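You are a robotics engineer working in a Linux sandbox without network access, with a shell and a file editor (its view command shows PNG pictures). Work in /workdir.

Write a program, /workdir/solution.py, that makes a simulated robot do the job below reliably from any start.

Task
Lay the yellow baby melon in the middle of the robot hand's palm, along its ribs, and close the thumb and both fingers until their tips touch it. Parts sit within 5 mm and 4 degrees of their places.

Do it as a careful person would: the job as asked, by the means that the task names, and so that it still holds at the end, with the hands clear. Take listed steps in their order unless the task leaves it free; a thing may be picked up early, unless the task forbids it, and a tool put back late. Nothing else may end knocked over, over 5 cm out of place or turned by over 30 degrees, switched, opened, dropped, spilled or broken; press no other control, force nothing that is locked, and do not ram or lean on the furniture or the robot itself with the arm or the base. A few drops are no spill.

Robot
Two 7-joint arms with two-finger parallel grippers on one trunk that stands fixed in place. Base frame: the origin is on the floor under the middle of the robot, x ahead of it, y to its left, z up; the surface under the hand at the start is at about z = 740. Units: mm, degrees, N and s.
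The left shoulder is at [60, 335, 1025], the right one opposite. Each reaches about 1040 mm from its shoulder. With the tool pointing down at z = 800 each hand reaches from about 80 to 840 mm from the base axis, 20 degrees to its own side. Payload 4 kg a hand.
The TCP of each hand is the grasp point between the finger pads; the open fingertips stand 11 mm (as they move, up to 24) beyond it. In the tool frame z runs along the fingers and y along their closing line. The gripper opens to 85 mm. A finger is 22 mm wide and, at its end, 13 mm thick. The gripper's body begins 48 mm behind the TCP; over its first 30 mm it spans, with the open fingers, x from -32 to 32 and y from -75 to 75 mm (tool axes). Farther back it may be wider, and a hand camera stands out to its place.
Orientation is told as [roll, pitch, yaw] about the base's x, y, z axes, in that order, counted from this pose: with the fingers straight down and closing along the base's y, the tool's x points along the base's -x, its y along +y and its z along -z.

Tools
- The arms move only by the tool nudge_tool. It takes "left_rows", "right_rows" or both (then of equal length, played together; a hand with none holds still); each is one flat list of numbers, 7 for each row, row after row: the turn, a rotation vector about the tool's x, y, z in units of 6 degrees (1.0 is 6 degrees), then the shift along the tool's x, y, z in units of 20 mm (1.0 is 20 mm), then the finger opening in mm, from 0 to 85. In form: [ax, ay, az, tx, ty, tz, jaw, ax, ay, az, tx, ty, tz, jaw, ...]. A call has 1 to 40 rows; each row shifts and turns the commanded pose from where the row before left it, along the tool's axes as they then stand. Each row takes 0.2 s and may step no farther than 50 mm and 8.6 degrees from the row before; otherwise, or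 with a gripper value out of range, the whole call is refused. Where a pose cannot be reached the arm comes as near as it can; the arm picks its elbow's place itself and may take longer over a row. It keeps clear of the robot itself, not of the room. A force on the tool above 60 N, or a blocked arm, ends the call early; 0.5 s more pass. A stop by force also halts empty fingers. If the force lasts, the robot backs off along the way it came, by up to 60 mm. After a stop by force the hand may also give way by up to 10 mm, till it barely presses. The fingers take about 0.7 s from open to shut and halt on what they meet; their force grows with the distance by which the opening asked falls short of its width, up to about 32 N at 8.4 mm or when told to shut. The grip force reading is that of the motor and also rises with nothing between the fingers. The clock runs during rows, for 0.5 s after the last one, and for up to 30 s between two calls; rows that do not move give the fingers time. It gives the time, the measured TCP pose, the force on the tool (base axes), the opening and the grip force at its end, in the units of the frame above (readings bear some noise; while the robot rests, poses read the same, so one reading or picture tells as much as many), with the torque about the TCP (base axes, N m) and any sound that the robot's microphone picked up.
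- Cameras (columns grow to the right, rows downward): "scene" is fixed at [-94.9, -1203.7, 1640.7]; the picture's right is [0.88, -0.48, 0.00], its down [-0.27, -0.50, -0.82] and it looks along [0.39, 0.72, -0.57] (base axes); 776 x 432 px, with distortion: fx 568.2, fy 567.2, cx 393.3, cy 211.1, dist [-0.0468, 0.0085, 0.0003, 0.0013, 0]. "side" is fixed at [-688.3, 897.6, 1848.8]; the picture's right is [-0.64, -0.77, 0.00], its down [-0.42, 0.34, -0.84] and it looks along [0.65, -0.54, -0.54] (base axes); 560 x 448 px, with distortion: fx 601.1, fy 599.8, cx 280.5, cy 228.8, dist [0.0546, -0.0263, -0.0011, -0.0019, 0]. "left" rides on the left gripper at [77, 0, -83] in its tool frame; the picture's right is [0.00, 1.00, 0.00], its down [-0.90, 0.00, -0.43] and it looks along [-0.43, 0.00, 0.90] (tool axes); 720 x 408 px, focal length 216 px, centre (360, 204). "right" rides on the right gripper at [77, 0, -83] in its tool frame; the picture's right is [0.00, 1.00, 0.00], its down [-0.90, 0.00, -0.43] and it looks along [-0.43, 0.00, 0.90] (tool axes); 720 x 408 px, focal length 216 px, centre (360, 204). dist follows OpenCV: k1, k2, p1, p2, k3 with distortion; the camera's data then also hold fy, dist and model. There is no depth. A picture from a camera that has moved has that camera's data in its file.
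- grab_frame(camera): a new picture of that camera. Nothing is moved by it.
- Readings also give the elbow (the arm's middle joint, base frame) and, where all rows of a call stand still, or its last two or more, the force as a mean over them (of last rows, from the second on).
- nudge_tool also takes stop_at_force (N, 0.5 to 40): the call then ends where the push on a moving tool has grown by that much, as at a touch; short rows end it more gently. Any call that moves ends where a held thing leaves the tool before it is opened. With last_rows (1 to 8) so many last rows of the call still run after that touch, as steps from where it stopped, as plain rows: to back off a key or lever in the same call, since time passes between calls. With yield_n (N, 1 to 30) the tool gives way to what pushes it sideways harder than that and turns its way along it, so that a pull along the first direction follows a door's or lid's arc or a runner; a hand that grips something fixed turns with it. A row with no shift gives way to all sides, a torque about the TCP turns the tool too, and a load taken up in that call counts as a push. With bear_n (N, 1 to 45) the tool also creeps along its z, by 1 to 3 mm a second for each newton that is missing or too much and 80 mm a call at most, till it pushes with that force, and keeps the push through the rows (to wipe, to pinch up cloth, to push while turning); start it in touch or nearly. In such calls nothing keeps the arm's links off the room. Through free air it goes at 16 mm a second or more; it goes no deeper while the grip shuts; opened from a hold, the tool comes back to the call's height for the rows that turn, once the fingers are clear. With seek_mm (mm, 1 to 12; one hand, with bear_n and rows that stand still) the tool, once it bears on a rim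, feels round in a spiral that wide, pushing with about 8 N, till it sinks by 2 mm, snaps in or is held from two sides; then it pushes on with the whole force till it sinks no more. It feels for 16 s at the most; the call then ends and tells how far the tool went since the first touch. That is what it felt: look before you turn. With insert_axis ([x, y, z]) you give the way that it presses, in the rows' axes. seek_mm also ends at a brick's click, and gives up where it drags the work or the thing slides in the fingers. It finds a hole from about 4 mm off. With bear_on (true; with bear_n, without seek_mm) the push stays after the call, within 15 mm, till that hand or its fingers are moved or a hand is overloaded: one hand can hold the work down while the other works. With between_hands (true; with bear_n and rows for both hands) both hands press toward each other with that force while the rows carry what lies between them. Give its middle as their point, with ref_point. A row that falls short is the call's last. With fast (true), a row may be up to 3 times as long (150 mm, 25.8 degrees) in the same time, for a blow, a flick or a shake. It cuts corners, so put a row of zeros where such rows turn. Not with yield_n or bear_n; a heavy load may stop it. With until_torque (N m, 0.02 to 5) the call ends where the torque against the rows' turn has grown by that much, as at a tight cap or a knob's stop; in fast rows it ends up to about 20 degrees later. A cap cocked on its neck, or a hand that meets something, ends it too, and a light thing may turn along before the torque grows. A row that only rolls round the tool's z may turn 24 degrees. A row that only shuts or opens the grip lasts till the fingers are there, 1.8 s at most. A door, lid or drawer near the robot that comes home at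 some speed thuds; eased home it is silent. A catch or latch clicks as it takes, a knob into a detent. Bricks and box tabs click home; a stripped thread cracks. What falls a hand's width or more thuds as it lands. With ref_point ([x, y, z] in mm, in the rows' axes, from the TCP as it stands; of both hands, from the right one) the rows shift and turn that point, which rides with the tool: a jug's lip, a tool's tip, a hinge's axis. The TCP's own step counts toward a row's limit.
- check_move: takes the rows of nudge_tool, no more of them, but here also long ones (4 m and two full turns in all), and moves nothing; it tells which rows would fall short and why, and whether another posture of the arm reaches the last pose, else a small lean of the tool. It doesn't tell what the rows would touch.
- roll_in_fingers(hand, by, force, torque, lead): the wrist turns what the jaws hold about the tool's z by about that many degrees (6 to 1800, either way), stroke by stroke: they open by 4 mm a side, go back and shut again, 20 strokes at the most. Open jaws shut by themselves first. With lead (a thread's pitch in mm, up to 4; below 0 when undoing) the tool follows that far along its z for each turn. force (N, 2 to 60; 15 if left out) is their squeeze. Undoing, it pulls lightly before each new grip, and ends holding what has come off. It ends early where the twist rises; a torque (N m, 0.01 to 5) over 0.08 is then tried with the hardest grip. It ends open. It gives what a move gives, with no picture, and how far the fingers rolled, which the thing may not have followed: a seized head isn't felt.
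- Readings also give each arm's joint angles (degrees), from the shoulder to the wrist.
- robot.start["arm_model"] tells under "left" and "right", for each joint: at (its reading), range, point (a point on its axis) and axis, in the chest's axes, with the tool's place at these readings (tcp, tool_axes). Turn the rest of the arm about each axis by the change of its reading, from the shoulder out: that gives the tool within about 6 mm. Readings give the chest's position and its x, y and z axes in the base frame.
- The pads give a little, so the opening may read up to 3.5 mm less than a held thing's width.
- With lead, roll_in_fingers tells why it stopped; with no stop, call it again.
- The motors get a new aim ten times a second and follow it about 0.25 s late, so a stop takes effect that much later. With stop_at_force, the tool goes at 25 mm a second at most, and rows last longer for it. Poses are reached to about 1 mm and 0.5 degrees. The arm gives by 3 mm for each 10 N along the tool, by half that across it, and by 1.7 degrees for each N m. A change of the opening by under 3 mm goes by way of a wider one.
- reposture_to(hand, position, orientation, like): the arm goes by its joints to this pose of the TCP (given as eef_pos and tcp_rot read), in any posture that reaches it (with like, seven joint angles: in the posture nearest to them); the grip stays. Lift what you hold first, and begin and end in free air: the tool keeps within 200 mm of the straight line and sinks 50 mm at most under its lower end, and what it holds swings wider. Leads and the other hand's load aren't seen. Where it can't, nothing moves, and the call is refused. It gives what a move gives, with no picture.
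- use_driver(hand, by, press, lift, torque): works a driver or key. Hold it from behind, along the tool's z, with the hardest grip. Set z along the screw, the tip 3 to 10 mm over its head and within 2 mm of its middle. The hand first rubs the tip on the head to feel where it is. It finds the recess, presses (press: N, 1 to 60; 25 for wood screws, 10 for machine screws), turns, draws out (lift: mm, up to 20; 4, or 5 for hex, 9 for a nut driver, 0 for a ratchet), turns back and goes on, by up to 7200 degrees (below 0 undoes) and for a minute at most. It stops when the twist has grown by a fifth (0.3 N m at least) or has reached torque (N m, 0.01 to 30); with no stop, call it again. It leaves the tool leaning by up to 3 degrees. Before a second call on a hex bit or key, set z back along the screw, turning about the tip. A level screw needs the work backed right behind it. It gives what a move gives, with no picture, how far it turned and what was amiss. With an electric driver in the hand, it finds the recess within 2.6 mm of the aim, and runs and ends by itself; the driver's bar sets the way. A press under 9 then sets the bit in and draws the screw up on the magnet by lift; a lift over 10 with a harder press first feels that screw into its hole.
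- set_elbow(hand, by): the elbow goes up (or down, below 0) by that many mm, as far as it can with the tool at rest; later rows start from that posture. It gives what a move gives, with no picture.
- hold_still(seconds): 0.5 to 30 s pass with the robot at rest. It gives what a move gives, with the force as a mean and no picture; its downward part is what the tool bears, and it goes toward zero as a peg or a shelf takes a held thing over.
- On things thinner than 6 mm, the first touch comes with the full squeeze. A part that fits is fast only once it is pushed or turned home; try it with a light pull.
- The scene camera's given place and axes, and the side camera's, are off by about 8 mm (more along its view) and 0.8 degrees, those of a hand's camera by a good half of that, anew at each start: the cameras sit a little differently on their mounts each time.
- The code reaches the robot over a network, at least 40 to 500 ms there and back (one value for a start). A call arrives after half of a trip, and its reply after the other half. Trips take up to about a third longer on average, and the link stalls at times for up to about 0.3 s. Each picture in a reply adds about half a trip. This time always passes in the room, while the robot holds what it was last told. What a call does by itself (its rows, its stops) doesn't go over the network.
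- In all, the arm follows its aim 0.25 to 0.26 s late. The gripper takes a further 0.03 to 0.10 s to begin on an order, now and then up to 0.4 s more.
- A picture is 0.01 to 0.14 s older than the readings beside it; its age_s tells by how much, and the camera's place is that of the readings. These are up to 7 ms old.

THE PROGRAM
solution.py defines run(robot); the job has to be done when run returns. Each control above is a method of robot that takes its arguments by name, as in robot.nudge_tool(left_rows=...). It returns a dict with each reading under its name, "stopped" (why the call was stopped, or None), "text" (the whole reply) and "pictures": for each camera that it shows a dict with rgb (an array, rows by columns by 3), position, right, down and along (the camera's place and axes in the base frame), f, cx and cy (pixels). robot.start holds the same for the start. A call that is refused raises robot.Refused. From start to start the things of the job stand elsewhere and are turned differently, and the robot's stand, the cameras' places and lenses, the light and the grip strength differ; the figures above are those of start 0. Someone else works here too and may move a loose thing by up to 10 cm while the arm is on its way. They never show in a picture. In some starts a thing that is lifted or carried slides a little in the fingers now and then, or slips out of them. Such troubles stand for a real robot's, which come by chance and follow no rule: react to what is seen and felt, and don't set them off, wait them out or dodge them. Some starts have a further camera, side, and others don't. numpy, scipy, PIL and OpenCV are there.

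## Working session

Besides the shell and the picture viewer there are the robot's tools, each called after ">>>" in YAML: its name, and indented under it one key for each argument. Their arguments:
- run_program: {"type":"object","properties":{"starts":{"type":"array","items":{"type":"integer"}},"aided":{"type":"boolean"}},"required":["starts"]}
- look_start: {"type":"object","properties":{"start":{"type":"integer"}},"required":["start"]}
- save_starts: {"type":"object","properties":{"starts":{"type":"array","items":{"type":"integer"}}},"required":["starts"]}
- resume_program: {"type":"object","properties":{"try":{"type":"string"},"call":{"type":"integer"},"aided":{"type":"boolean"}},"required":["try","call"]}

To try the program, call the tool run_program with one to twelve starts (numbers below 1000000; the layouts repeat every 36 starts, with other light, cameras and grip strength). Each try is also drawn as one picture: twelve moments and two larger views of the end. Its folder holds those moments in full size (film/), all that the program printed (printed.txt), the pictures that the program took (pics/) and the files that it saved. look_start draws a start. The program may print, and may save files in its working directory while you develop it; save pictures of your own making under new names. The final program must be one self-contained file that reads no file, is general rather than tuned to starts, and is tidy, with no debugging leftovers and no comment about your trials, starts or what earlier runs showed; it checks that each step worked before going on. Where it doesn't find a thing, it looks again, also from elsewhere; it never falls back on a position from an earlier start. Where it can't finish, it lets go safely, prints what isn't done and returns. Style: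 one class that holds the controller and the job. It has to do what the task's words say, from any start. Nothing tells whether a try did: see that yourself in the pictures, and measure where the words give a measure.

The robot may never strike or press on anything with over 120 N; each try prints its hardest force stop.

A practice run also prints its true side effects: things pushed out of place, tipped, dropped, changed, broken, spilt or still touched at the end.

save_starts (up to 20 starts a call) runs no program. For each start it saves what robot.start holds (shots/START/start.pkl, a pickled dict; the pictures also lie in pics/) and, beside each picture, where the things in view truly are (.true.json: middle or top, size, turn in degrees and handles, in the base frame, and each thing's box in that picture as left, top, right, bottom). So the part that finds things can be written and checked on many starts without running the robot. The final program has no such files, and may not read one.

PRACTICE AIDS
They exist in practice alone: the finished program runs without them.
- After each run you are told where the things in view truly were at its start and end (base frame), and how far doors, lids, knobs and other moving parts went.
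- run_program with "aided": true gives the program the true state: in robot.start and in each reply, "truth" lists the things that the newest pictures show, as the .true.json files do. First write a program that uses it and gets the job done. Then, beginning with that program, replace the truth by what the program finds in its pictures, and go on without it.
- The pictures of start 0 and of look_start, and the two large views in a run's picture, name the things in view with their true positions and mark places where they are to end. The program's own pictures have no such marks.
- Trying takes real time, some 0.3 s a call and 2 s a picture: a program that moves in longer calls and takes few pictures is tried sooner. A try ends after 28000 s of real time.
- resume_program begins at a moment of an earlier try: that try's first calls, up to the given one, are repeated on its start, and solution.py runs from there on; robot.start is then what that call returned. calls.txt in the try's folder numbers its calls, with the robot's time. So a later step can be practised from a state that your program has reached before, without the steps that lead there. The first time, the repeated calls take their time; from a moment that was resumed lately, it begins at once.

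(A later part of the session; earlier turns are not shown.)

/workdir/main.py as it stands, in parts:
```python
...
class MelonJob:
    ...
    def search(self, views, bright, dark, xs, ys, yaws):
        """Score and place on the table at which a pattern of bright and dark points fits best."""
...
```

```bash
cd /workdir; for s in 0 1 3 11; do echo "== $s"; grep -v "pic \|check every" runs/015_start$s/log.txt | awk '/^shove/{p=1} p' | cut -c1-215 | grep -v " [lr] 14 " | head -34; done
```

```text
== 0
shove
     64 t 150.8 l 4 [456.2, -78.1, 908.8] [11.2, -11.1, -145.7] F [0.1, 0.3, 0.2] o 0.0 j [25, 39, -22, 82, 0, 52, -78] e 1355   ([449.0, -120.0, 766.0], -90.0, 115, [-0.0, -0.0, -0.0])
     66 t 153.8 l 10 [438.5, -196.1, 847.9] [-7.0, -7.1, 165.4] F [-0.1, 0.5, -0.5] o 0.0 j [50, 69, -20, 28, 19, 95, -45] e 1178   ([449.0, -120.0, 766.0], -90.0, 115, [-0.0, -0.0, -0.0])
     67 t 158.1 l 17 [433.1, -186.3, 777.2] [-7.0, -7.1, 165.5] F [0.0, -0.4, 0.0] o 0.0 j [48, 70, -22, 39, 21, 83, -47] e 1172   ([449.0, -120.0, 766.0], -90.0, 115, [-0.0, -0.0, -0.0])
     68 t 163.1 l 21 [455.0, -108.9, 779.3] [-7.5, -6.9, 165.6] F [0.2, -0.8, 0.3] o 0.0 j [41, 62, -21, 57, 21, 74, -46] e 1221   ([465.0, -49.0, 766.0], -89.0, 115, [-0.0, -0.0, -0.0])
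     69 t 167.2 l 17 [437.7, -196.2, 846.9] [-7.0, -7.2, 165.4] F [-0.1, -0.6, 0.5] o 0.0 j [50, 69, -20, 28, 19, 95, -45] e 1180   ([465.0, -48.0, 766.0], -89.0, 115, [-0.0, -0.0, -0.0])
     70 t 169.6 l 4 [437.9, -196.3, 847.4] [-7.0, -7.1, 165.4] F [0.2, 0.5, -0.2] o 85.1 j [50, 69, -20, 28, 19, 95, -45] e 1180   ([465.0, -48.0, 766.0], -89.0, 115, [-0.0, -0.0, -0.0])
     72 t 172.7 l 10 [473.5, -4.4, 910.0] [11.0, -11.5, -138.9] F [0.0, 0.1, -0.5] o 85.1 j [16, 35, -23, 90, -1, 49, -76] e 1371   ([465.0, -48.0, 766.0], -89.0, 115, [-0.0, -0.0, -0.0])
fit_melon -> (array([464.3, -49.7, 765.3]), 91.0, 0.0)
measure_melon -> (True, (array([464.3, -49.7, 765.3]), 91.0, 0.0), array([95.5, 71.2, 25.3]), [0.0, 0.0, 0.0])
     80 t 185.9 l 4 [430.2, -49.7, 910.9] [-11.3, -11.4, 53.6] F [-0.3, 0.1, -0.1] o 72.6 j [26, 41, -47, 90, 50, 64, 39] e 1348   ([465.0, -48.0, 766.0], -89.0, 115, [-0.0, -0.0, -0.0])
     82 t 188.5 l 8 [462.6, -33.7, 859.6] [0.0, 0.4, 91.0] F [0.4, -0.2, 0.8] o 72.6 j [19, 49, -42, 81, 34, 63, 22] e 1304   ([465.0, -48.0, 766.0], -89.0, 115, [-0.0, -0.0, -0.0])
     83 t 189.7 l 2 [464.4, -34.1, 860.7] [-0.3, 0.0, 90.9] F [1.0, -0.5, 1.0] o 72.6 j [20, 49, -42, 80, 34, 64, 22] e 1304   ([465.0, -48.0, 766.0], -89.0, 115, [-0.0, -0.0, -0.0])
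still_there -> True
     85 t 194.7 l 19 [464.7, -33.6, 770.8] [0.2, -0.3, 90.9] F [1.1, 0.1, 0.4] o 72.6 j [21, 56, -38, 84, 40, 54, 18] e 1261   ([465.0, -48.0, 766.0], -89.0, 115, [-0.0, -0.0, -0.0])
still_there -> True
     87 t 197.1 l 4 [464.6, -33.5, 770.8] [0.2, -0.3, 90.9] F [0.9, 0.0, 0.0] o 53.0 j [21, 56, -38, 84, 40, 54, 18] e 1261   ([465.0, -48.0, 766.0], -89.0, 114, [-0.0, -0.0, -0.0])
     88 t 200.0 l 10 [463.1, -34.2, 845.4] [0.0, 0.0, 91.2] F [0.2, 0.2, -1.7] o 53.0 j [20, 50, -42, 81, 35, 62, 21] e 1296   ([463.0, -49.0, 841.0], -88.0, 115, [-0.0, -0.0, -0.0])
pick -> True
lay
     90 t 204.7 l 17 [353.9, -121.1, 881.1] [0.2, -0.4, -180.0] F [0.7, 0.2, -0.4] o 53.0 j [45, 41, -20, 80, 15, 61, -68] e 1342   ([371.0, -121.0, 875.0], 0.0, 113, [-0.0, -0.0, -0.0])
     91 t 205.6 l 1 [352.6, -120.2, 880.7] [0.1, -0.4, -179.5] F [-0.4, -0.4, -1.2] o 53.0 j [45, 41, -20, 81, 15, 61, -68] e 1343   ([370.0, -120.0, 875.0], 1.0, 113, [-0.0, -0.0, -0.0])
     92 t 206.8 l 2 [353.3, -121.6, 878.5] [-0.3, -0.2, -179.5] F [-0.2, 0.2, -1.0] o 53.0 j [46, 42, -20, 80, 15, 61, -69] e 1342   ([370.0, -122.0, 873.0], 1.0, 113, [-0.0, -0.0, -0.0])
     93 t 212.5 l 33 [353.5, -121.9, 856.8] [-0.3, -0.3, -180.0] F [0.1, 0.3, -0.1] o 53.0 j [45, 44, -21, 81, 17, 58, -70] e 1331 stopped in row 24 (left hand): the force on the tool changed  ([371.0, -122.0, 851.0
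     94 t 214.2 l 4 [353.4, -121.9, 856.8] [-0.3, -0.3, -180.0] F [0.5, -0.2, -0.3] o 72.0 j [45, 44, -21, 81, 17, 58, -70] e 1331   ([370.0, -121.0, 851.0], 0.0, 111, [-0.0, -0.0, -0.0])
     95 t 216.8 l 9 [353.5, -120.9, 947.1] [0.3, -0.1, -180.0] F [0.0, -0.2, -0.1] o 72.0 j [44, 37, -22, 75, 14, 70, -67] e 1361   ([370.0, -121.0, 851.0], 0.0, 111, [-0.0, -0.0, -0.0])
lay -> [ 369.1 -121.3  851. ]
     96 t 218.5 l 4 [353.6, -120.8, 946.8] [0.3, -0.1, -180.0] F [0.4, 0.9, 0.6] o 85.1 j [44, 37, -22, 75, 14, 70, -67] e 1361   ([370.0, -121.0, 851.0], 0.0, 111, [-0.0, -0.0, -0.0])
     98 t 220.9 l 7 [379.8, -81.0, 995.1] [11.3, -11.3, -151.8] F [-0.2, 0.0, -0.1] o 85.1 j [30, 28, -22, 84, -4, 61, -76] e 1401   ([370.0, -121.0, 851.0], 0.0, 111, [-0.0, -0.0, -0.0])
fit_melon -> (array([ 369.2, -122. ,  849.7]), -179.9, 0.0)
measure_melon -> (True, (array([ 369.2, -122. ,  849.7]), -179.9, 0.0), array([  0.1,  -0.7, 109.7]), [0.0, 0.0, 0.0])
withdraw
     107 t 236.5 l 26 [339.1, 475.3, 1101.5] [-0.1, 0.2, -153.3] F [0.5, 0.5, 0.2] o 85.1 j [-30, 0, -3, 96, 0, 84, 1] e 1444   ([370.0, -121.0, 851.0], 0.0, 111, [-0.0, -0.0, -0.0])
== 1
shove
     65 t 143.2 l 4 [372.9, 69.1, 910.2] [11.2, -10.9, -140.8] F [0.4, 0.3, -0.7] o 0.1 j [8, 22, -28, 114, -6, 40, -69] e 1417   ([370.0, 26.0, 766.0], 180.0, 164, [-0.0, -0.0, -0.0])
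     67 t 148.9 l 25 [450.0, 80.2, 806.5] [0.0, 60.4, 75.0] F [-0.2, -0.5, 0.8] o 0.1 j [-39, 86, -71, 102, 24, 40, 86] e 1058   ([370.0, 26.0, 766.0], 180.0, 164, [-0.0, -0.0, -0.0])
     68 t 152.9 l 16 [432.9, 22.3, 774.6] [0.0, 59.8, 74.9] F [0.4, 0.3, -0.2] o 0.1 j [-32, 88, -67, 104, 26, 30, 83] e 1044   ([365.0, 25.0, 766.0], 174.0, 164, [-0.0, -0.0, -0.0])
     69 t 157.5 l 20 [355.4, 45.2, 772.9] [-0.2, 59.7, 74.9] F [0.5, 0.4, 0.1] o 0.1 j [-37, 86, -63, 119, 28, 19, 82] e 1059   ([299.0, 30.0, 767.0], -172.0, 136, [-0.0, -0.0, -0.0])
     70 t 161.3 l 16 [448.6, 80.2, 806.8] [0.0, 60.2, 74.9] F [-0.8, -0.5, 0.1] o 0.1 j [-39, 86, -71, 102, 24, 40, 85] e 1058   ([300.0, 30.0, 766.0], -172.0, 136, [-0.0, -0.0, -0.0])
     71 t 163.3 l 4 [448.5, 80.1, 806.7] [0.1, 60.2, 74.9] F [0.7, -0.5, 0.1] o 84.9 j [-39, 86, -71, 102, 24, 40, 85] e 1058   ([300.0, 30.0, 766.0], -172.0, 136, [-0.0, -0.0, -0.0])
     73 t 167.1 l 15 [248.6, 49.4, 911.7] [-11.4, -11.2, 45.1] F [0.3, 1.2, 0.1] o 84.9 j [20, 22, -62, 124, 47, 53, 24] e 1416   ([300.0, 30.0, 766.0], -172.0, 136, [-0.0, -0.0, -0.0])
fit_melon -> (array([298.2,  30.6, 766.6]), 8.0, 0.0)
measure_melon -> (True, (array([298.2,  30.6, 766.6]), 8.0, 0.0), array([-70.8, 100. ,  25.7]), [0.0, 0.0, 0.0])
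     81 t 178.9 l 4 [297.6, 90.1, 907.8] [11.0, -11.2, -147.4] F [-0.4, 0.8, 0.0] o 72.1 j [-2, 16, -41, 124, -6, 37, -66] e 1432   ([300.0, 30.0, 766.0], -172.0, 136, [-0.0, -0.0, -0.0])
     83 t 186.0 l 32 [282.7, 27.9, 887.0] [-0.1, 0.1, 8.3] F [0.0, 0.5, -0.5] o 72.1 j [6, 47, -78, 112, 51, 66, 67] e 1318   ([300.0, 30.0, 766.0], -172.0, 136, [-0.0, -0.0, -0.0])
     84 t 187.7 l 4 [282.1, 28.4, 861.7] [-0.1, 0.1, 7.9] F [0.0, -0.4, -0.4] o 72.1 j [8, 49, -75, 114, 54, 63, 65] e 1308   ([300.0, 30.0, 766.0], -172.0, 136, [-0.0, -0.0, -0.0])
still_there -> True
     86 t 192.4 l 19 [283.0, 29.2, 771.1] [-0.1, 0.1, 7.9] F [-1.2, 0.2, 0.6] o 72.1 j [13, 56, -63, 119, 68, 54, 56] e 1263   ([300.0, 30.0, 766.0], -172.0, 136, [-0.0, -0.0, -0.0])
still_there -> True
     88 t 194.4 l 4 [282.8, 29.2, 771.4] [0.3, -0.2, 7.9] F [1.0, 0.2, -0.5] o 53.3 j [14, 56, -63, 118, 67, 54, 56] e 1265   ([300.0, 32.0, 766.0], -172.0, 135, [-0.0, -0.0, -0.0])
     89 t 198.2 l 15 [282.2, 28.2, 885.5] [-0.1, 0.1, 8.4] F [0.7, 0.1, -1.6] o 53.3 j [6, 46, -77, 112, 51, 66, 67] e 1318   ([300.0, 31.0, 880.0], -172.0, 135, [-0.0, -0.0, -0.0])
pick -> True
lay
     91 t 205.5 l 31 [383.2, -69.1, 880.9] [0.1, 0.2, 179.5] F [-0.3, 0.1, -1.2] o 53.3 j [34, 40, -28, 86, 21, 59, -67] e 1347   ([366.0, -69.0, 876.0], -1.0, 135, [-0.0, -0.0, -0.0])
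     92 t 206.3 l 1 [383.8, -70.7, 880.7] [0.1, 0.3, 179.9] F [-0.8, -0.2, -1.0] o 53.3 j [34, 40, -28, 86, 21, 59, -68] e 1349   ([366.0, -71.0, 875.0], 0.0, 135, [-0.0, -0.0, -0.0])
     93 t 207.3 l 2 [384.4, -69.4, 878.6] [-0.1, -0.2, 179.9] F [0.6, -0.8, -2.8] o 53.3 j [34, 40, -28, 86, 21, 59, -67] e 1346   ([367.0, -69.0, 873.0], 0.0, 135, [-0.0, -0.0, -0.0])
     94 t 213.0 l 33 [385.4, -68.9, 855.8] [-0.1, -0.2, 179.9] F [0.1, -1.0, 0.7] o 53.3 j [35, 42, -27, 87, 22, 56, -68] e 1339 stopped in row 26 (left hand): the force on the tool changed  ([367.0, -69.0, 850.0], 
     95 t 214.8 l 4 [385.3, -68.8, 855.8] [0.1, 0.2, 179.9] F [0.4, 0.4, -0.1] o 72.0 j [35, 42, -27, 88, 22, 56, -68] e 1342   ([368.0, -69.0, 850.0], 0.0, 136, [-0.0, -0.0, -0.0])
     96 t 217.4 l 10 [384.1, -69.9, 946.2] [-0.5, 0.1, 179.9] F [0.7, 0.4, -0.4] o 72.0 j [34, 36, -29, 80, 18, 69, -65] e 1368   ([368.0, -69.0, 850.0], 0.0, 136, [-0.0, -0.0, -0.0])
lay -> [368.7 -69.6 851.9]
     97 t 219.0 l 4 [384.1, -70.0, 946.0] [-0.5, 0.1, 179.9] F [-0.8, -0.4, -0.6] o 84.9 j [35, 36, -29, 80, 18, 69, -65] e 1368   ([368.0, -69.0, 850.0], 0.0, 136, [-0.0, -0.0, -0.0])
     99 t 221.1 l 7 [379.1, -28.8, 996.7] [11.3, -11.4, -148.8] F [0.5, 0.3, -0.4] o 84.9 j [19, 24, -29, 92, -3, 59, -76] e 1411   ([368.0, -69.0, 850.0], 0.0, 136, [-0.0, -0.0, -0.0])
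fit_melon -> (array([366.4, -68.4, 850.6]), -1.0, 0.0)
measure_melon -> (True, (array([366.4, -68.4, 850.6]), -1.0, 0.0), array([ -2.3,   1.2, 109.8]), [0.0, 0.0, 0.0])
withdraw
     108 t 234.7 l 26 [337.7, 477.0, 1097.7] [0.4, -0.2, -153.5] F [-0.2, 0.0, -0.2] o 84.9 j [-44, 1, -16, 96, 0, 83, 2] e 1447   ([368.0, -69.0, 850.0], 0.0, 136, [-0.0, -0.0, -0.0])
== 3
shove
     92 t 175.1 l 4 [249.9, -109.1, 904.8] [-11.2, -11.0, 33.2] F [-0.6, -0.1, -0.3] o 0.0 j [44, 36, -49, 101, 50, 60, 34] e 1368   ([291.0, -116.0, 766.0], 90.0, 155, [-0.0, -0.0, -0.0])
     94 t 180.3 l 22 [277.1, -181.4, 849.2] [0.3, 10.1, 180.0] F [-0.5, -0.3, 1.3] o 0.0 j [65, 43, -13, 84, 23, 53, -88] e 1335   ([291.0, -116.0, 766.0], 90.0, 155, [-0.0, -0.0, -0.0])
     95 t 184.3 l 17 [288.9, -178.8, 778.9] [-0.2, 10.1, -179.8] F [0.1, 0.6, 0.7] o 0.0 j [64, 49, -12, 86, 26, 46, -90] e 1301   ([291.0, -110.0, 766.0], 92.0, 157, [-0.0, -0.0, -0.0])
     96 t 189.0 l 20 [289.8, -102.1, 779.9] [-0.1, 10.1, -179.8] F [0.1, -1.0, -0.7] o 0.0 j [61, 43, -10, 102, 28, 36, -91] e 1335   ([291.0, -35.0, 766.0], 96.0, 160, [-0.0, -0.0, -0.0])
     97 t 193.1 l 17 [276.0, -180.3, 848.3] [-0.1, 10.1, 179.7] F [-0.8, 0.0, 0.9] o 0.0 j [64, 43, -14, 84, 24, 54, -88] e 1333   ([290.0, -35.0, 766.0], 96.0, 159, [-0.0, -0.0, -0.0])
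     98 t 195.3 l 4 [276.3, -179.9, 848.5] [-0.1, 10.1, 179.7] F [0.2, 0.9, -0.3] o 85.1 j [64, 43, -14, 84, 24, 54, -88] e 1333   ([290.0, -35.0, 766.0], 96.0, 159, [-0.0, -0.0, -0.0])
     100 t 197.7 l 8 [304.0, 0.7, 909.8] [11.3, -11.4, -153.9] F [0.0, 0.3, 0.0] o 85.1 j [22, 22, -27, 113, -7, 40, -68] e 1415   ([290.0, -35.0, 766.0], 96.0, 159, [-0.0, -0.0, -0.0])
fit_melon -> (array([290.6, -34.6, 765.9]), -84.8, 0.0)
measure_melon -> (True, (array([290.6, -34.6, 765.9]), -84.8, 0.0), array([-80.4,  85.4,  25.4]), [0.0, 0.0, 0.0])
     108 t 209.5 l 4 [252.0, -32.3, 910.4] [-11.2, -11.1, 38.4] F [-0.2, 0.5, -0.6] o 72.5 j [36, 28, -50, 112, 46, 55, 31] e 1396   ([290.0, -35.0, 766.0], 96.0, 159, [-0.0, -0.0, -0.0])
     110 t 212.8 l 12 [287.4, 19.2, 854.1] [0.1, 25.2, 95.1] F [-0.7, -0.1, 0.1] o 72.5 j [4, 29, -47, 133, 32, 8, 10] e 1396   ([290.0, -35.0, 766.0], 96.0, 159, [-0.0, -0.0, -0.0])
     111 t 213.8 l 2 [285.4, 19.6, 853.7] [-0.3, 25.0, 95.2] F [-0.5, 1.1, 0.2] o 72.5 j [5, 28, -46, 134, 32, 7, 9] e 1397   ([290.0, -35.0, 766.0], 96.0, 159, [-0.0, -0.0, -0.0])
still_there -> True
     113 t 218.7 l 20 [288.5, -19.2, 771.6] [-0.1, 24.9, 95.2] F [-1.3, -0.8, 0.0] o 72.5 j [32, 39, -17, 132, 30, -10, 10] e 1357   ([290.0, -35.0, 766.0], 96.0, 159, [-0.0, -0.0, -0.0])
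still_there -> True
     115 t 220.9 l 4 [288.5, -18.9, 771.9] [-0.1, 25.0, 95.2] F [-1.4, 0.3, 0.7] o 53.1 j [32, 38, -17, 132, 30, -10, 10] e 1357   ([290.0, -35.0, 766.0], 96.0, 160, [-0.0, -0.0, -0.0])
     116 t 223.5 l 9 [285.7, 10.4, 833.5] [-0.1, 24.9, 95.2] F [0.9, -1.3, -1.0] o 53.1 j [14, 30, -37, 134, 33, 2, 8] e 1389   ([287.0, -5.0, 828.0], 96.0, 160, [-0.0, -0.0, -0.0])
pick -> True
lay
     118 t 226.2 l 18 [310.8, -38.0, 896.3] [0.9, 20.7, 125.9] F [0.7, -0.8, -0.2] o 0.0 j [35, 20, -26, 120, 25, 22, -25] e 1419 stopped in row 9 (left hand): the held thing left the tool;   ([295.0, -16.0, 766.0],
lay -> None
     119 t 229.3 l 12 [311.7, -38.5, 929.7] [0.8, 20.6, 125.8] F [-0.1, -0.2, -0.2] o 0.0 j [30, 17, -31, 117, 20, 28, -20] e 1426   ([295.0, -16.0, 766.0], 100.0, 159, [-0.0, -0.0, -0.0])
     120 t 231.6 l 4 [311.7, -38.5, 929.7] [0.8, 20.6, 125.8] F [-0.2, 0.8, 0.0] o 85.3 j [30, 17, -31, 117, 20, 28, -20] e 1426   ([295.0, -16.0, 766.0], 100.0, 159, [-0.0, -0.0, -0.0])
fit_melon -> (array([296.1, -16.2, 765.8]), 99.3, 0.0)
measure_melon -> (True, (array([296.1, -16.2, 765.8]), 99.3, 0.0), array([-74.9, 103.8,  25.3]), [0.0, 0.0, 0.0])
     130 t 247.0 l 4 [270.2, -34.3, 910.8] [-11.3, -11.1, 40.5] F [0.1, -0.1, 0.6] o 72.3 j [39, 26, -43, 111, 43, 52, 35] e 1405   ([295.0, -16.0, 766.0], 100.0, 159, [-0.0, -0.0, -0.0])
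     132 t 250.2 l 12 [290.6, 21.3, 853.0] [-0.1, 24.9, 99.3] F [0.2, -0.3, 0.9] o 72.3 j [9, 26, -41, 134, 25, 5, 13] e 1407   ([295.0, -16.0, 766.0], 100.0, 159, [-0.0, -0.0, -0.0])
     133 t 251.2 l 2 [289.6, 21.0, 853.3] [-0.1, 24.9, 99.3] F [0.4, 0.2, 0.5] o 72.3 j [9, 26, -41, 134, 25, 5, 13] e 1403   ([295.0, -16.0, 766.0], 100.0, 159, [-0.0, -0.0, -0.0])
still_there -> True
     135 t 256.2 l 20 [295.0, -16.3, 773.7] [0.0, 24.8, 99.3] F [1.0, 0.3, -0.5] o 72.3 j [33, 38, -17, 133, 23, -11, 13] e 1358   ([295.0, -16.0, 766.0], 100.0, 159, [-0.0, -0.0, -0.0])
still_there -> True
     137 t 258.3 l 4 [295.9, -15.6, 774.0] [0.3, 25.2, 99.5] F [-0.6, 0.2, 0.3] o 53.1 j [32, 38, -18, 133, 23, -11, 13] e 1360   ([296.0, -16.0, 766.0], 100.0, 160, [-0.0, -0.0, -0.0])
     138 t 260.8 l 8 [290.8, 9.5, 825.5] [-0.1, 24.9, 99.3] F [-0.5, -1.2, -1.8] o 53.1 j [20, 30, -30, 135, 25, -1, 12] e 1393   ([291.0, 9.0, 818.0], 100.0, 159, [-0.0, -0.0, -0.0])
== 11
```

```bash
cd /workdir; for s in 9 20; do echo "== $s"; grep -v "pic " runs/015_start$s/log.txt | cut -c1-260 | tail -22; done; for s in 0 1 3 11; do echo $s; grep "^measure_melon\|^shove\|^lay\|^pick" runs/015_start$s/log.txt | cut -c1-150; done
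```

```text
== 9
     23 t 53.5 l 4 [517.3, 127.2, 911.2] [-11.4, -10.9, 75.5] F [0.9, 0.6, -0.5] o 72.2 j [18, 30, -21, 97, 32, 52, 50] e 1390   ([556.0, 148.0, 767.0], 44.0, 1, [-0.0, -0.0, -0.0])
     check every row is in reach
     25 t 58.6 l 22 [558.2, 147.8, 861.7] [-0.3, 0.2, -136.3] F [0.9, 0.7, 0.4] o 72.2 j [26, 40, 10, 84, -7, 56, -58] e 1344   ([556.0, 148.0, 767.0], 44.0, 1, [-0.0, -0.0, -0.0])
     26 t 59.6 l 2 [557.0, 148.0, 861.7] [0.0, -0.2, -136.4] F [-0.2, -0.5, -0.4] o 72.2 j [26, 40, 10, 85, -8, 56, -57] e 1346   ([556.0, 148.0, 767.0], 44.0, 1, [-0.0, -0.0, -0.0])
still_there -> True
     28 t 64.2 l 19 [558.4, 147.8, 769.5] [0.0, 0.4, -136.4] F [-0.5, -0.3, -0.4] o 72.2 j [25, 48, 9, 88, -9, 44, -57] e 1304   ([556.0, 148.0, 767.0], 44.0, 1, [-0.0, -0.0, -0.0])
still_there -> True
     30 t 66.2 l 4 [558.3, 148.1, 769.5] [0.0, 0.4, -136.4] F [0.0, 1.3, -0.4] o 53.2 j [25, 48, 9, 89, -9, 44, -57] e 1306   ([557.0, 147.0, 767.0], 44.0, 1, [-0.0, -0.0, -0.0])
     31 t 67.5 l 3 [558.0, 147.5, 794.9] [-0.1, -0.2, -136.3] F [-0.5, 0.0, 0.0] o 53.2 j [25, 46, 9, 88, -9, 48, -56] e 1318   ([557.0, 146.0, 792.0], 44.0, 2, [-0.0, -0.0, -0.0])
pick -> True
Traceback (most recent call last):
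  File "solution.py", line 989, in run
    try: job.run()
         ~~~~~~~^^
  File "solution.py", line 920, in run
    self.seat_melon()
    ~~~~~~~~~~~~~~~^^
  File "solution.py", line 1016, in seat
    self.set_down(way[-1])
                  ~~~^^^^
TypeError: 'NoneType' object is not subscriptable

== 20
     48 t 89.5 l 4 [625.6, 304.7, 911.2] [11.1, -11.0, -102.3] F [-0.4, -0.1, -0.7] o 72.3 j [-10, 37, -8, 83, -11, 53, -69] e 1364   ([649.0, 271.0, 767.0], -3.0, 1, [-0.0, -0.0, -0.0])
     check every row is in reach
     50 t 93.3 l 14 [651.3, 271.0, 861.5] [0.2, -0.1, 177.2] F [-0.5, -0.9, -0.3] o 72.3 j [-3, 49, -18, 68, 15, 65, -12] e 1299   ([649.0, 271.0, 767.0], -3.0, 1, [-0.0, -0.0, -0.0])
     51 t 94.4 l 2 [650.2, 271.4, 862.7] [0.2, 0.0, 177.3] F [-0.6, 0.5, 0.0] o 72.3 j [-3, 49, -18, 68, 15, 65, -12] e 1302   ([649.0, 271.0, 767.0], -3.0, 1, [-0.0, -0.0, -0.0])
still_there -> True
     53 t 99.3 l 19 [650.6, 271.2, 772.0] [-0.3, 0.1, 177.3] F [0.0, 0.0, 0.2] o 72.3 j [-3, 56, -17, 72, 18, 54, -15] e 1260   ([649.0, 271.0, 767.0], -3.0, 1, [-0.0, -0.0, -0.0])
still_there -> True
     55 t 101.7 l 4 [650.6, 271.0, 772.2] [-0.3, 0.1, 177.3] F [0.4, -0.2, 0.2] o 53.6 j [-3, 56, -17, 72, 18, 54, -15] e 1263   ([649.0, 271.0, 767.0], -3.0, 1, [-0.0, -0.0, -0.0])
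     56 t 103.2 l 4 [651.0, 271.0, 801.5] [0.2, 0.0, 177.8] F [-0.6, -0.1, -2.4] o 53.6 j [-3, 54, -18, 71, 17, 58, -14] e 1275   ([650.0, 271.0, 796.0], -2.0, 2, [-0.0, -0.0, -0.0])
pick -> True
Traceback (most recent call last):
  File "solution.py", line 989, in run
    try: job.run()
         ~~~~~~~^^
  File "solution.py", line 920, in run
    self.seat_melon()
    ~~~~~~~~~~~~~~~^^
  File "solution.py", line 1016, in seat
    self.set_down(way[-1])
                  ~~~^^^^
TypeError: 'NoneType' object is not subscriptable

0
measure_melon -> (True, (array([453.5, 257. , 765.7]), -43.6, 0.0), array([ 86.1, 378. ,  25.7]), [0.0, 0.0, 0.0])
pick -> True
measure_melon -> (True, (array([ 448.5, -121.7,  764.8]), -89.2, 0.0), array([79.4, -0.7, 24.8]), [0.0, 0.0, 0.0])
shove
measure_melon -> (True, (array([464.3, -49.7, 765.3]), 91.0, 0.0), array([95.5, 71.2, 25.3]), [0.0, 0.0, 0.0])
pick -> True
lay
lay -> [ 369.1 -121.3  851. ]
measure_melon -> (True, (array([ 369.2, -122. ,  849.7]), -179.9, 0.0), array([  0.1,  -0.7, 109.7]), [0.0, 0.0, 0.0])
1
measure_melon -> (True, (array([483.9, 103.4, 766.9]), 147.3, 0.0), array([114.8, 173.4,  26.1]), [0.0, 0.0, 0.0])
pick -> True
measure_melon -> (True, (array([367.9,  27.1, 766. ]), 0.1, 0.0), array([-1.1, 96.8, 25.1]), [0.0, 0.0, 0.0])
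shove
measure_melon -> (True, (array([298.2,  30.6, 766.6]), 8.0, 0.0), array([-70.8, 100. ,  25.7]), [0.0, 0.0, 0.0])
pick -> True
lay
lay -> [368.7 -69.6 851.9]
measure_melon -> (True, (array([366.4, -68.4, 850.6]), -1.0, 0.0), array([ -2.3,   1.2, 109.8]), [0.0, 0.0, 0.0])
3
measure_melon -> (True, (array([439.5, 185.4, 766.1]), 69.3, 0.0), array([ 68.1, 305.7,  25.6]), [0.0, 0.0, 0.0])
pick -> False
measure_melon -> (True, (array([458. , 163.2, 766.2]), 69.2, 0.0), array([ 86.7, 283.6,  25.7]), [0.0, 0.0, 0.0])
pick -> True
measure_melon -> (True, (array([ 291.2, -116.3,  765.8]), -90.0, 0.0), array([-79.6,   3.8,  25.3]), [0.0, 0.0, 0.0])
shove
measure_melon -> (True, (array([290.6, -34.6, 765.9]), -84.8, 0.0), array([-80.4,  85.4,  25.4]), [0.0, 0.0, 0.0])
pick -> True
lay
lay -> None
measure_melon -> (True, (array([296.1, -16.2, 765.8]), 99.3, 0.0), array([-74.9, 103.8,  25.3]), [0.0, 0.0, 0.0])
pick -> True
lay
lay -> [ 370.8 -120.2  851.5]
measure_melon -> (True, (array([ 371. , -121.2,  850. ]), 0.2, 0.0), array([  0.2,  -1. , 109.5]), [0.0, 0.0, 0.0])
11
measure_melon -> (True, (array([515.2, 126.2, 765.8]), -115.2, 0.0), array([ 95.3, 195.6,  25. ]), [0.0, 0.0, 0.0])
pick -> True
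measure_melon -> (True, (array([432.5,  60.5, 766.1]), -33.1, 0.0), array([ 12.3, 130.2,  25.4]), [0.0, 0.0, 0.0])
pick -> True
lay
lay -> [419.8 -70.6 851. ]
measure_melon -> (True, (array([418.2, -70.8, 849.2]), -0.7, 0.0), array([ -1.5,  -0.2, 109.2]), [0.0, 0.0, 0.0])
```

```bash
cd /workdir; ls runs/015_start3 | head -50 | tr '\n' ' '; ls runs/015_start3/pics | wc -l; ls runs/015_start3/pics | sed -n 1,12p; ls runs/015_start3/film; sed -n 90,100p runs/015_start3/calls.txt | cut -c1-160
```

```text
calls.txt film film.png log.txt p01.pkl p02.pkl p03.pkl p04.pkl p05.pkl p06.pkl p07.pkl p08.pkl p09.pkl p10.pkl p11.pkl p12.pkl p13.pkl p14.pkl p15.pkl p16.pkl p17.pkl p18.pkl p19.pkl p20.pkl p21.pkl p22.pkl p23.pkl p24.pkl p25.pkl p26.pkl p27.pkl p28.pkl p29.pkl p30.pkl p31.pkl p32.pkl p33.pkl p34.pkl p35.pkl pics printed.txt solution.py 78
000_left.json
000_left.png
000_right.json
000_right.png
000_scene.json
000_scene.png
000_side.json
000_side.png
011_left.json
011_left.png
014_left.json
014_left.png
00_0s.png
01_22s.png
02_46s.png
03_62s.png
04_81s.png
05_100s.png
06_126s.png
07_154s.png
08_189s.png
09_213s.png
10_256s.png
11_296s.png
90 168.9 s nudge_tool
91 169.1 s grab_frame
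92 175.1 s nudge_tool
93 175.2 s check_move
94 180.3 s nudge_tool
95 184.3 s nudge_tool
96 189.0 s nudge_tool
97 193.1 s nudge_tool
98 195.3 s nudge_tool
99 195.4 s check_move
100 197.7 s nudge_tool
```

View /workdir/runs/015_start3/film/08_189s.png

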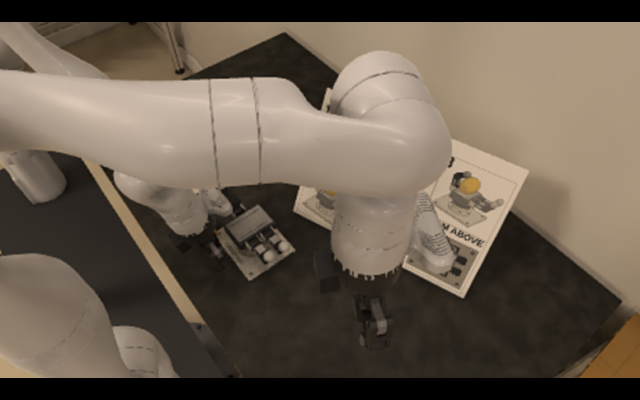

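```bash
cd /workdir; python - <<'E'
import glob,re
for d in sorted(glob.glob('runs/01[34]_start*')):
    L=open(d+'/log.txt').read().splitlines(); out=[]; last=None; seen=False
    for l in L:
        m=re.search(r'\(\[([-\d., ]+)\], ([-\d.]+), (\d+), \[([-\d., ]+)\]\)$',l)
        if m: last=m.group(4)
        if l.startswith('close_digit') or l.startswith('withdraw'):
            if seen: out.append(last)
            seen=True
    print(d[5:],' | '.join(out), [l[7:] for l in L if l.startswith('gap')])
E
for d in runs/*/pics; do [ -f $d/000_side.png ] || echo no side $d; done; ls shots/*/pics 2>/dev/null | grep -c side.png
```

```text
013_start37 81.4, -0.0, -0.0 | 81.3, 80.2, -0.0 | 81.1, 80.2, 80.8 ['0.1', '0.4', '-0.7']
013_start39 -0.0, -0.0, -0.0 | -0.0, -0.0, -0.0 | -0.0, -0.0, -0.0 | -0.0, -0.0, -0.0 | -0.0, -0.0, -0.0 | -0.0, -0.0, -0.0 | -0.0, -0.0, -0.0 | -0.0, -0.0, -0.0 | -0.0, -0.0, -0.0 | -0.0, -0.0, -0.0 ['-6.2', '16.1', '15.7', '4.9', '15.5', '15.5', '-6.3', '16.0', '16.0', '-6.3', '16.1', '16.1']
013_start41 80.8, -0.0, -0.0 | 80.3, 81.6, -0.0 | 79.7, 81.6, 82.1 ['0.4', '-0.3', '-0.4']
013_start43 80.8, -0.0, -0.0 | 80.6, 81.1, -0.0 | 80.4, 81.1, 81.3 ['-0.1', '1.1', '-0.6']
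013_start45 81.7, -0.0, -0.0 | 81.5, 80.2, -0.0 | 81.2, 80.2, 80.1 ['1.1', '0.8', '0.2']
013_start46 80.7, -0.0, -0.0 | 80.1, 82.0, -0.0 | 79.9, 82.0, 81.2 ['0.5', '-0.2', '0.1']
013_start47 81.1, -0.0, -0.0 | 81.0, 80.6, -0.0 | 80.9, 80.6, 81.2 ['-0.7', '-0.7', '-1.5']
013_start48 81.5, -0.0, -0.0 | 81.2, 80.5, -0.0 | 81.0, 80.4, 80.4 ['-0.1', '0.3', '-0.5']
013_start49  []
013_start50 81.7, -0.0, -0.0 | 81.5, 80.1, -0.0 | 81.4, 80.1, 80.3 ['-0.6', '-0.6', '-0.9']
013_start52 81.1, -0.0, -0.0 | 80.9, 80.7, -0.0 | 80.7, 80.7, 80.9 ['0.4', '-0.2', '-0.5']
013_start53 81.5, -0.0, -0.0 | 81.3, 80.6, -0.0 | 81.2, 80.6, 80.8 ['0.0', '0.9', '0.3']
014_start39 81.5, -0.0, -0.0 | 80.8, 81.0, -0.0 | 80.4, 81.0, 81.1 ['-0.5', '0.1', '-0.5']
014_start49 81.0, -0.0, -0.0 | 80.8, 80.9, -0.0 | 80.5, 80.9, 81.0 ['0.2', '-0.3', '-0.1']
014_start54 80.8, -0.0, -0.0 | 80.5, 81.4, -0.0 | 80.0, 81.4, 81.4 ['-0.2', '0.6', '-0.8']
014_start56 80.4, -0.0, -0.0 | 80.2, 81.2, -0.0 | 79.9, 81.2, 82.0 ['0.1', '0.3', '-0.5']
014_start58 81.1, -0.0, -0.0 | 80.9, 80.4, -0.0 | 80.7, 80.4, 81.4 ['-0.1', '0.8', '-0.8']
014_start59 81.1, -0.0, -0.0 | 81.0, 80.8, -0.0 | 80.7, 80.8, 80.7 ['0.3', '0.3', '-0.2']
014_start61 81.5, -0.0, -0.0 | 81.2, 80.8, -0.0 | 81.0, 80.8, 80.4 ['0.8', '-0.8', '-0.4']
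014_start62 81.6, -0.0, -0.0 | 81.4, 80.3, -0.0 | 81.0, 80.3, 80.9 ['-0.2', '-0.2', '-0.4']
014_start64 80.5, -0.0, -0.0 | 80.3, 81.2, -0.0 | 79.9, 81.2, 81.7 ['-0.0', '-0.0', '0.7']
014_start65 81.5, -0.0, -0.0 | 81.1, 80.5, -0.0 | 80.7, 80.5, 81.2 ['0.1', '0.3', '-0.0']
014_start68 81.7, -0.0, -0.0 | 81.5, 80.3, -0.0 | 81.4, 80.3, 80.1 ['0.3', '0.6', '0.7']
014_start69 81.7, -0.0, -0.0 | 81.1, 80.5, -0.0 | 80.8, 80.4, 81.2 ['-1.0', '-0.1', '-0.6']
no side runs/007_start0/pics
no side runs/008_start0/pics
36
```

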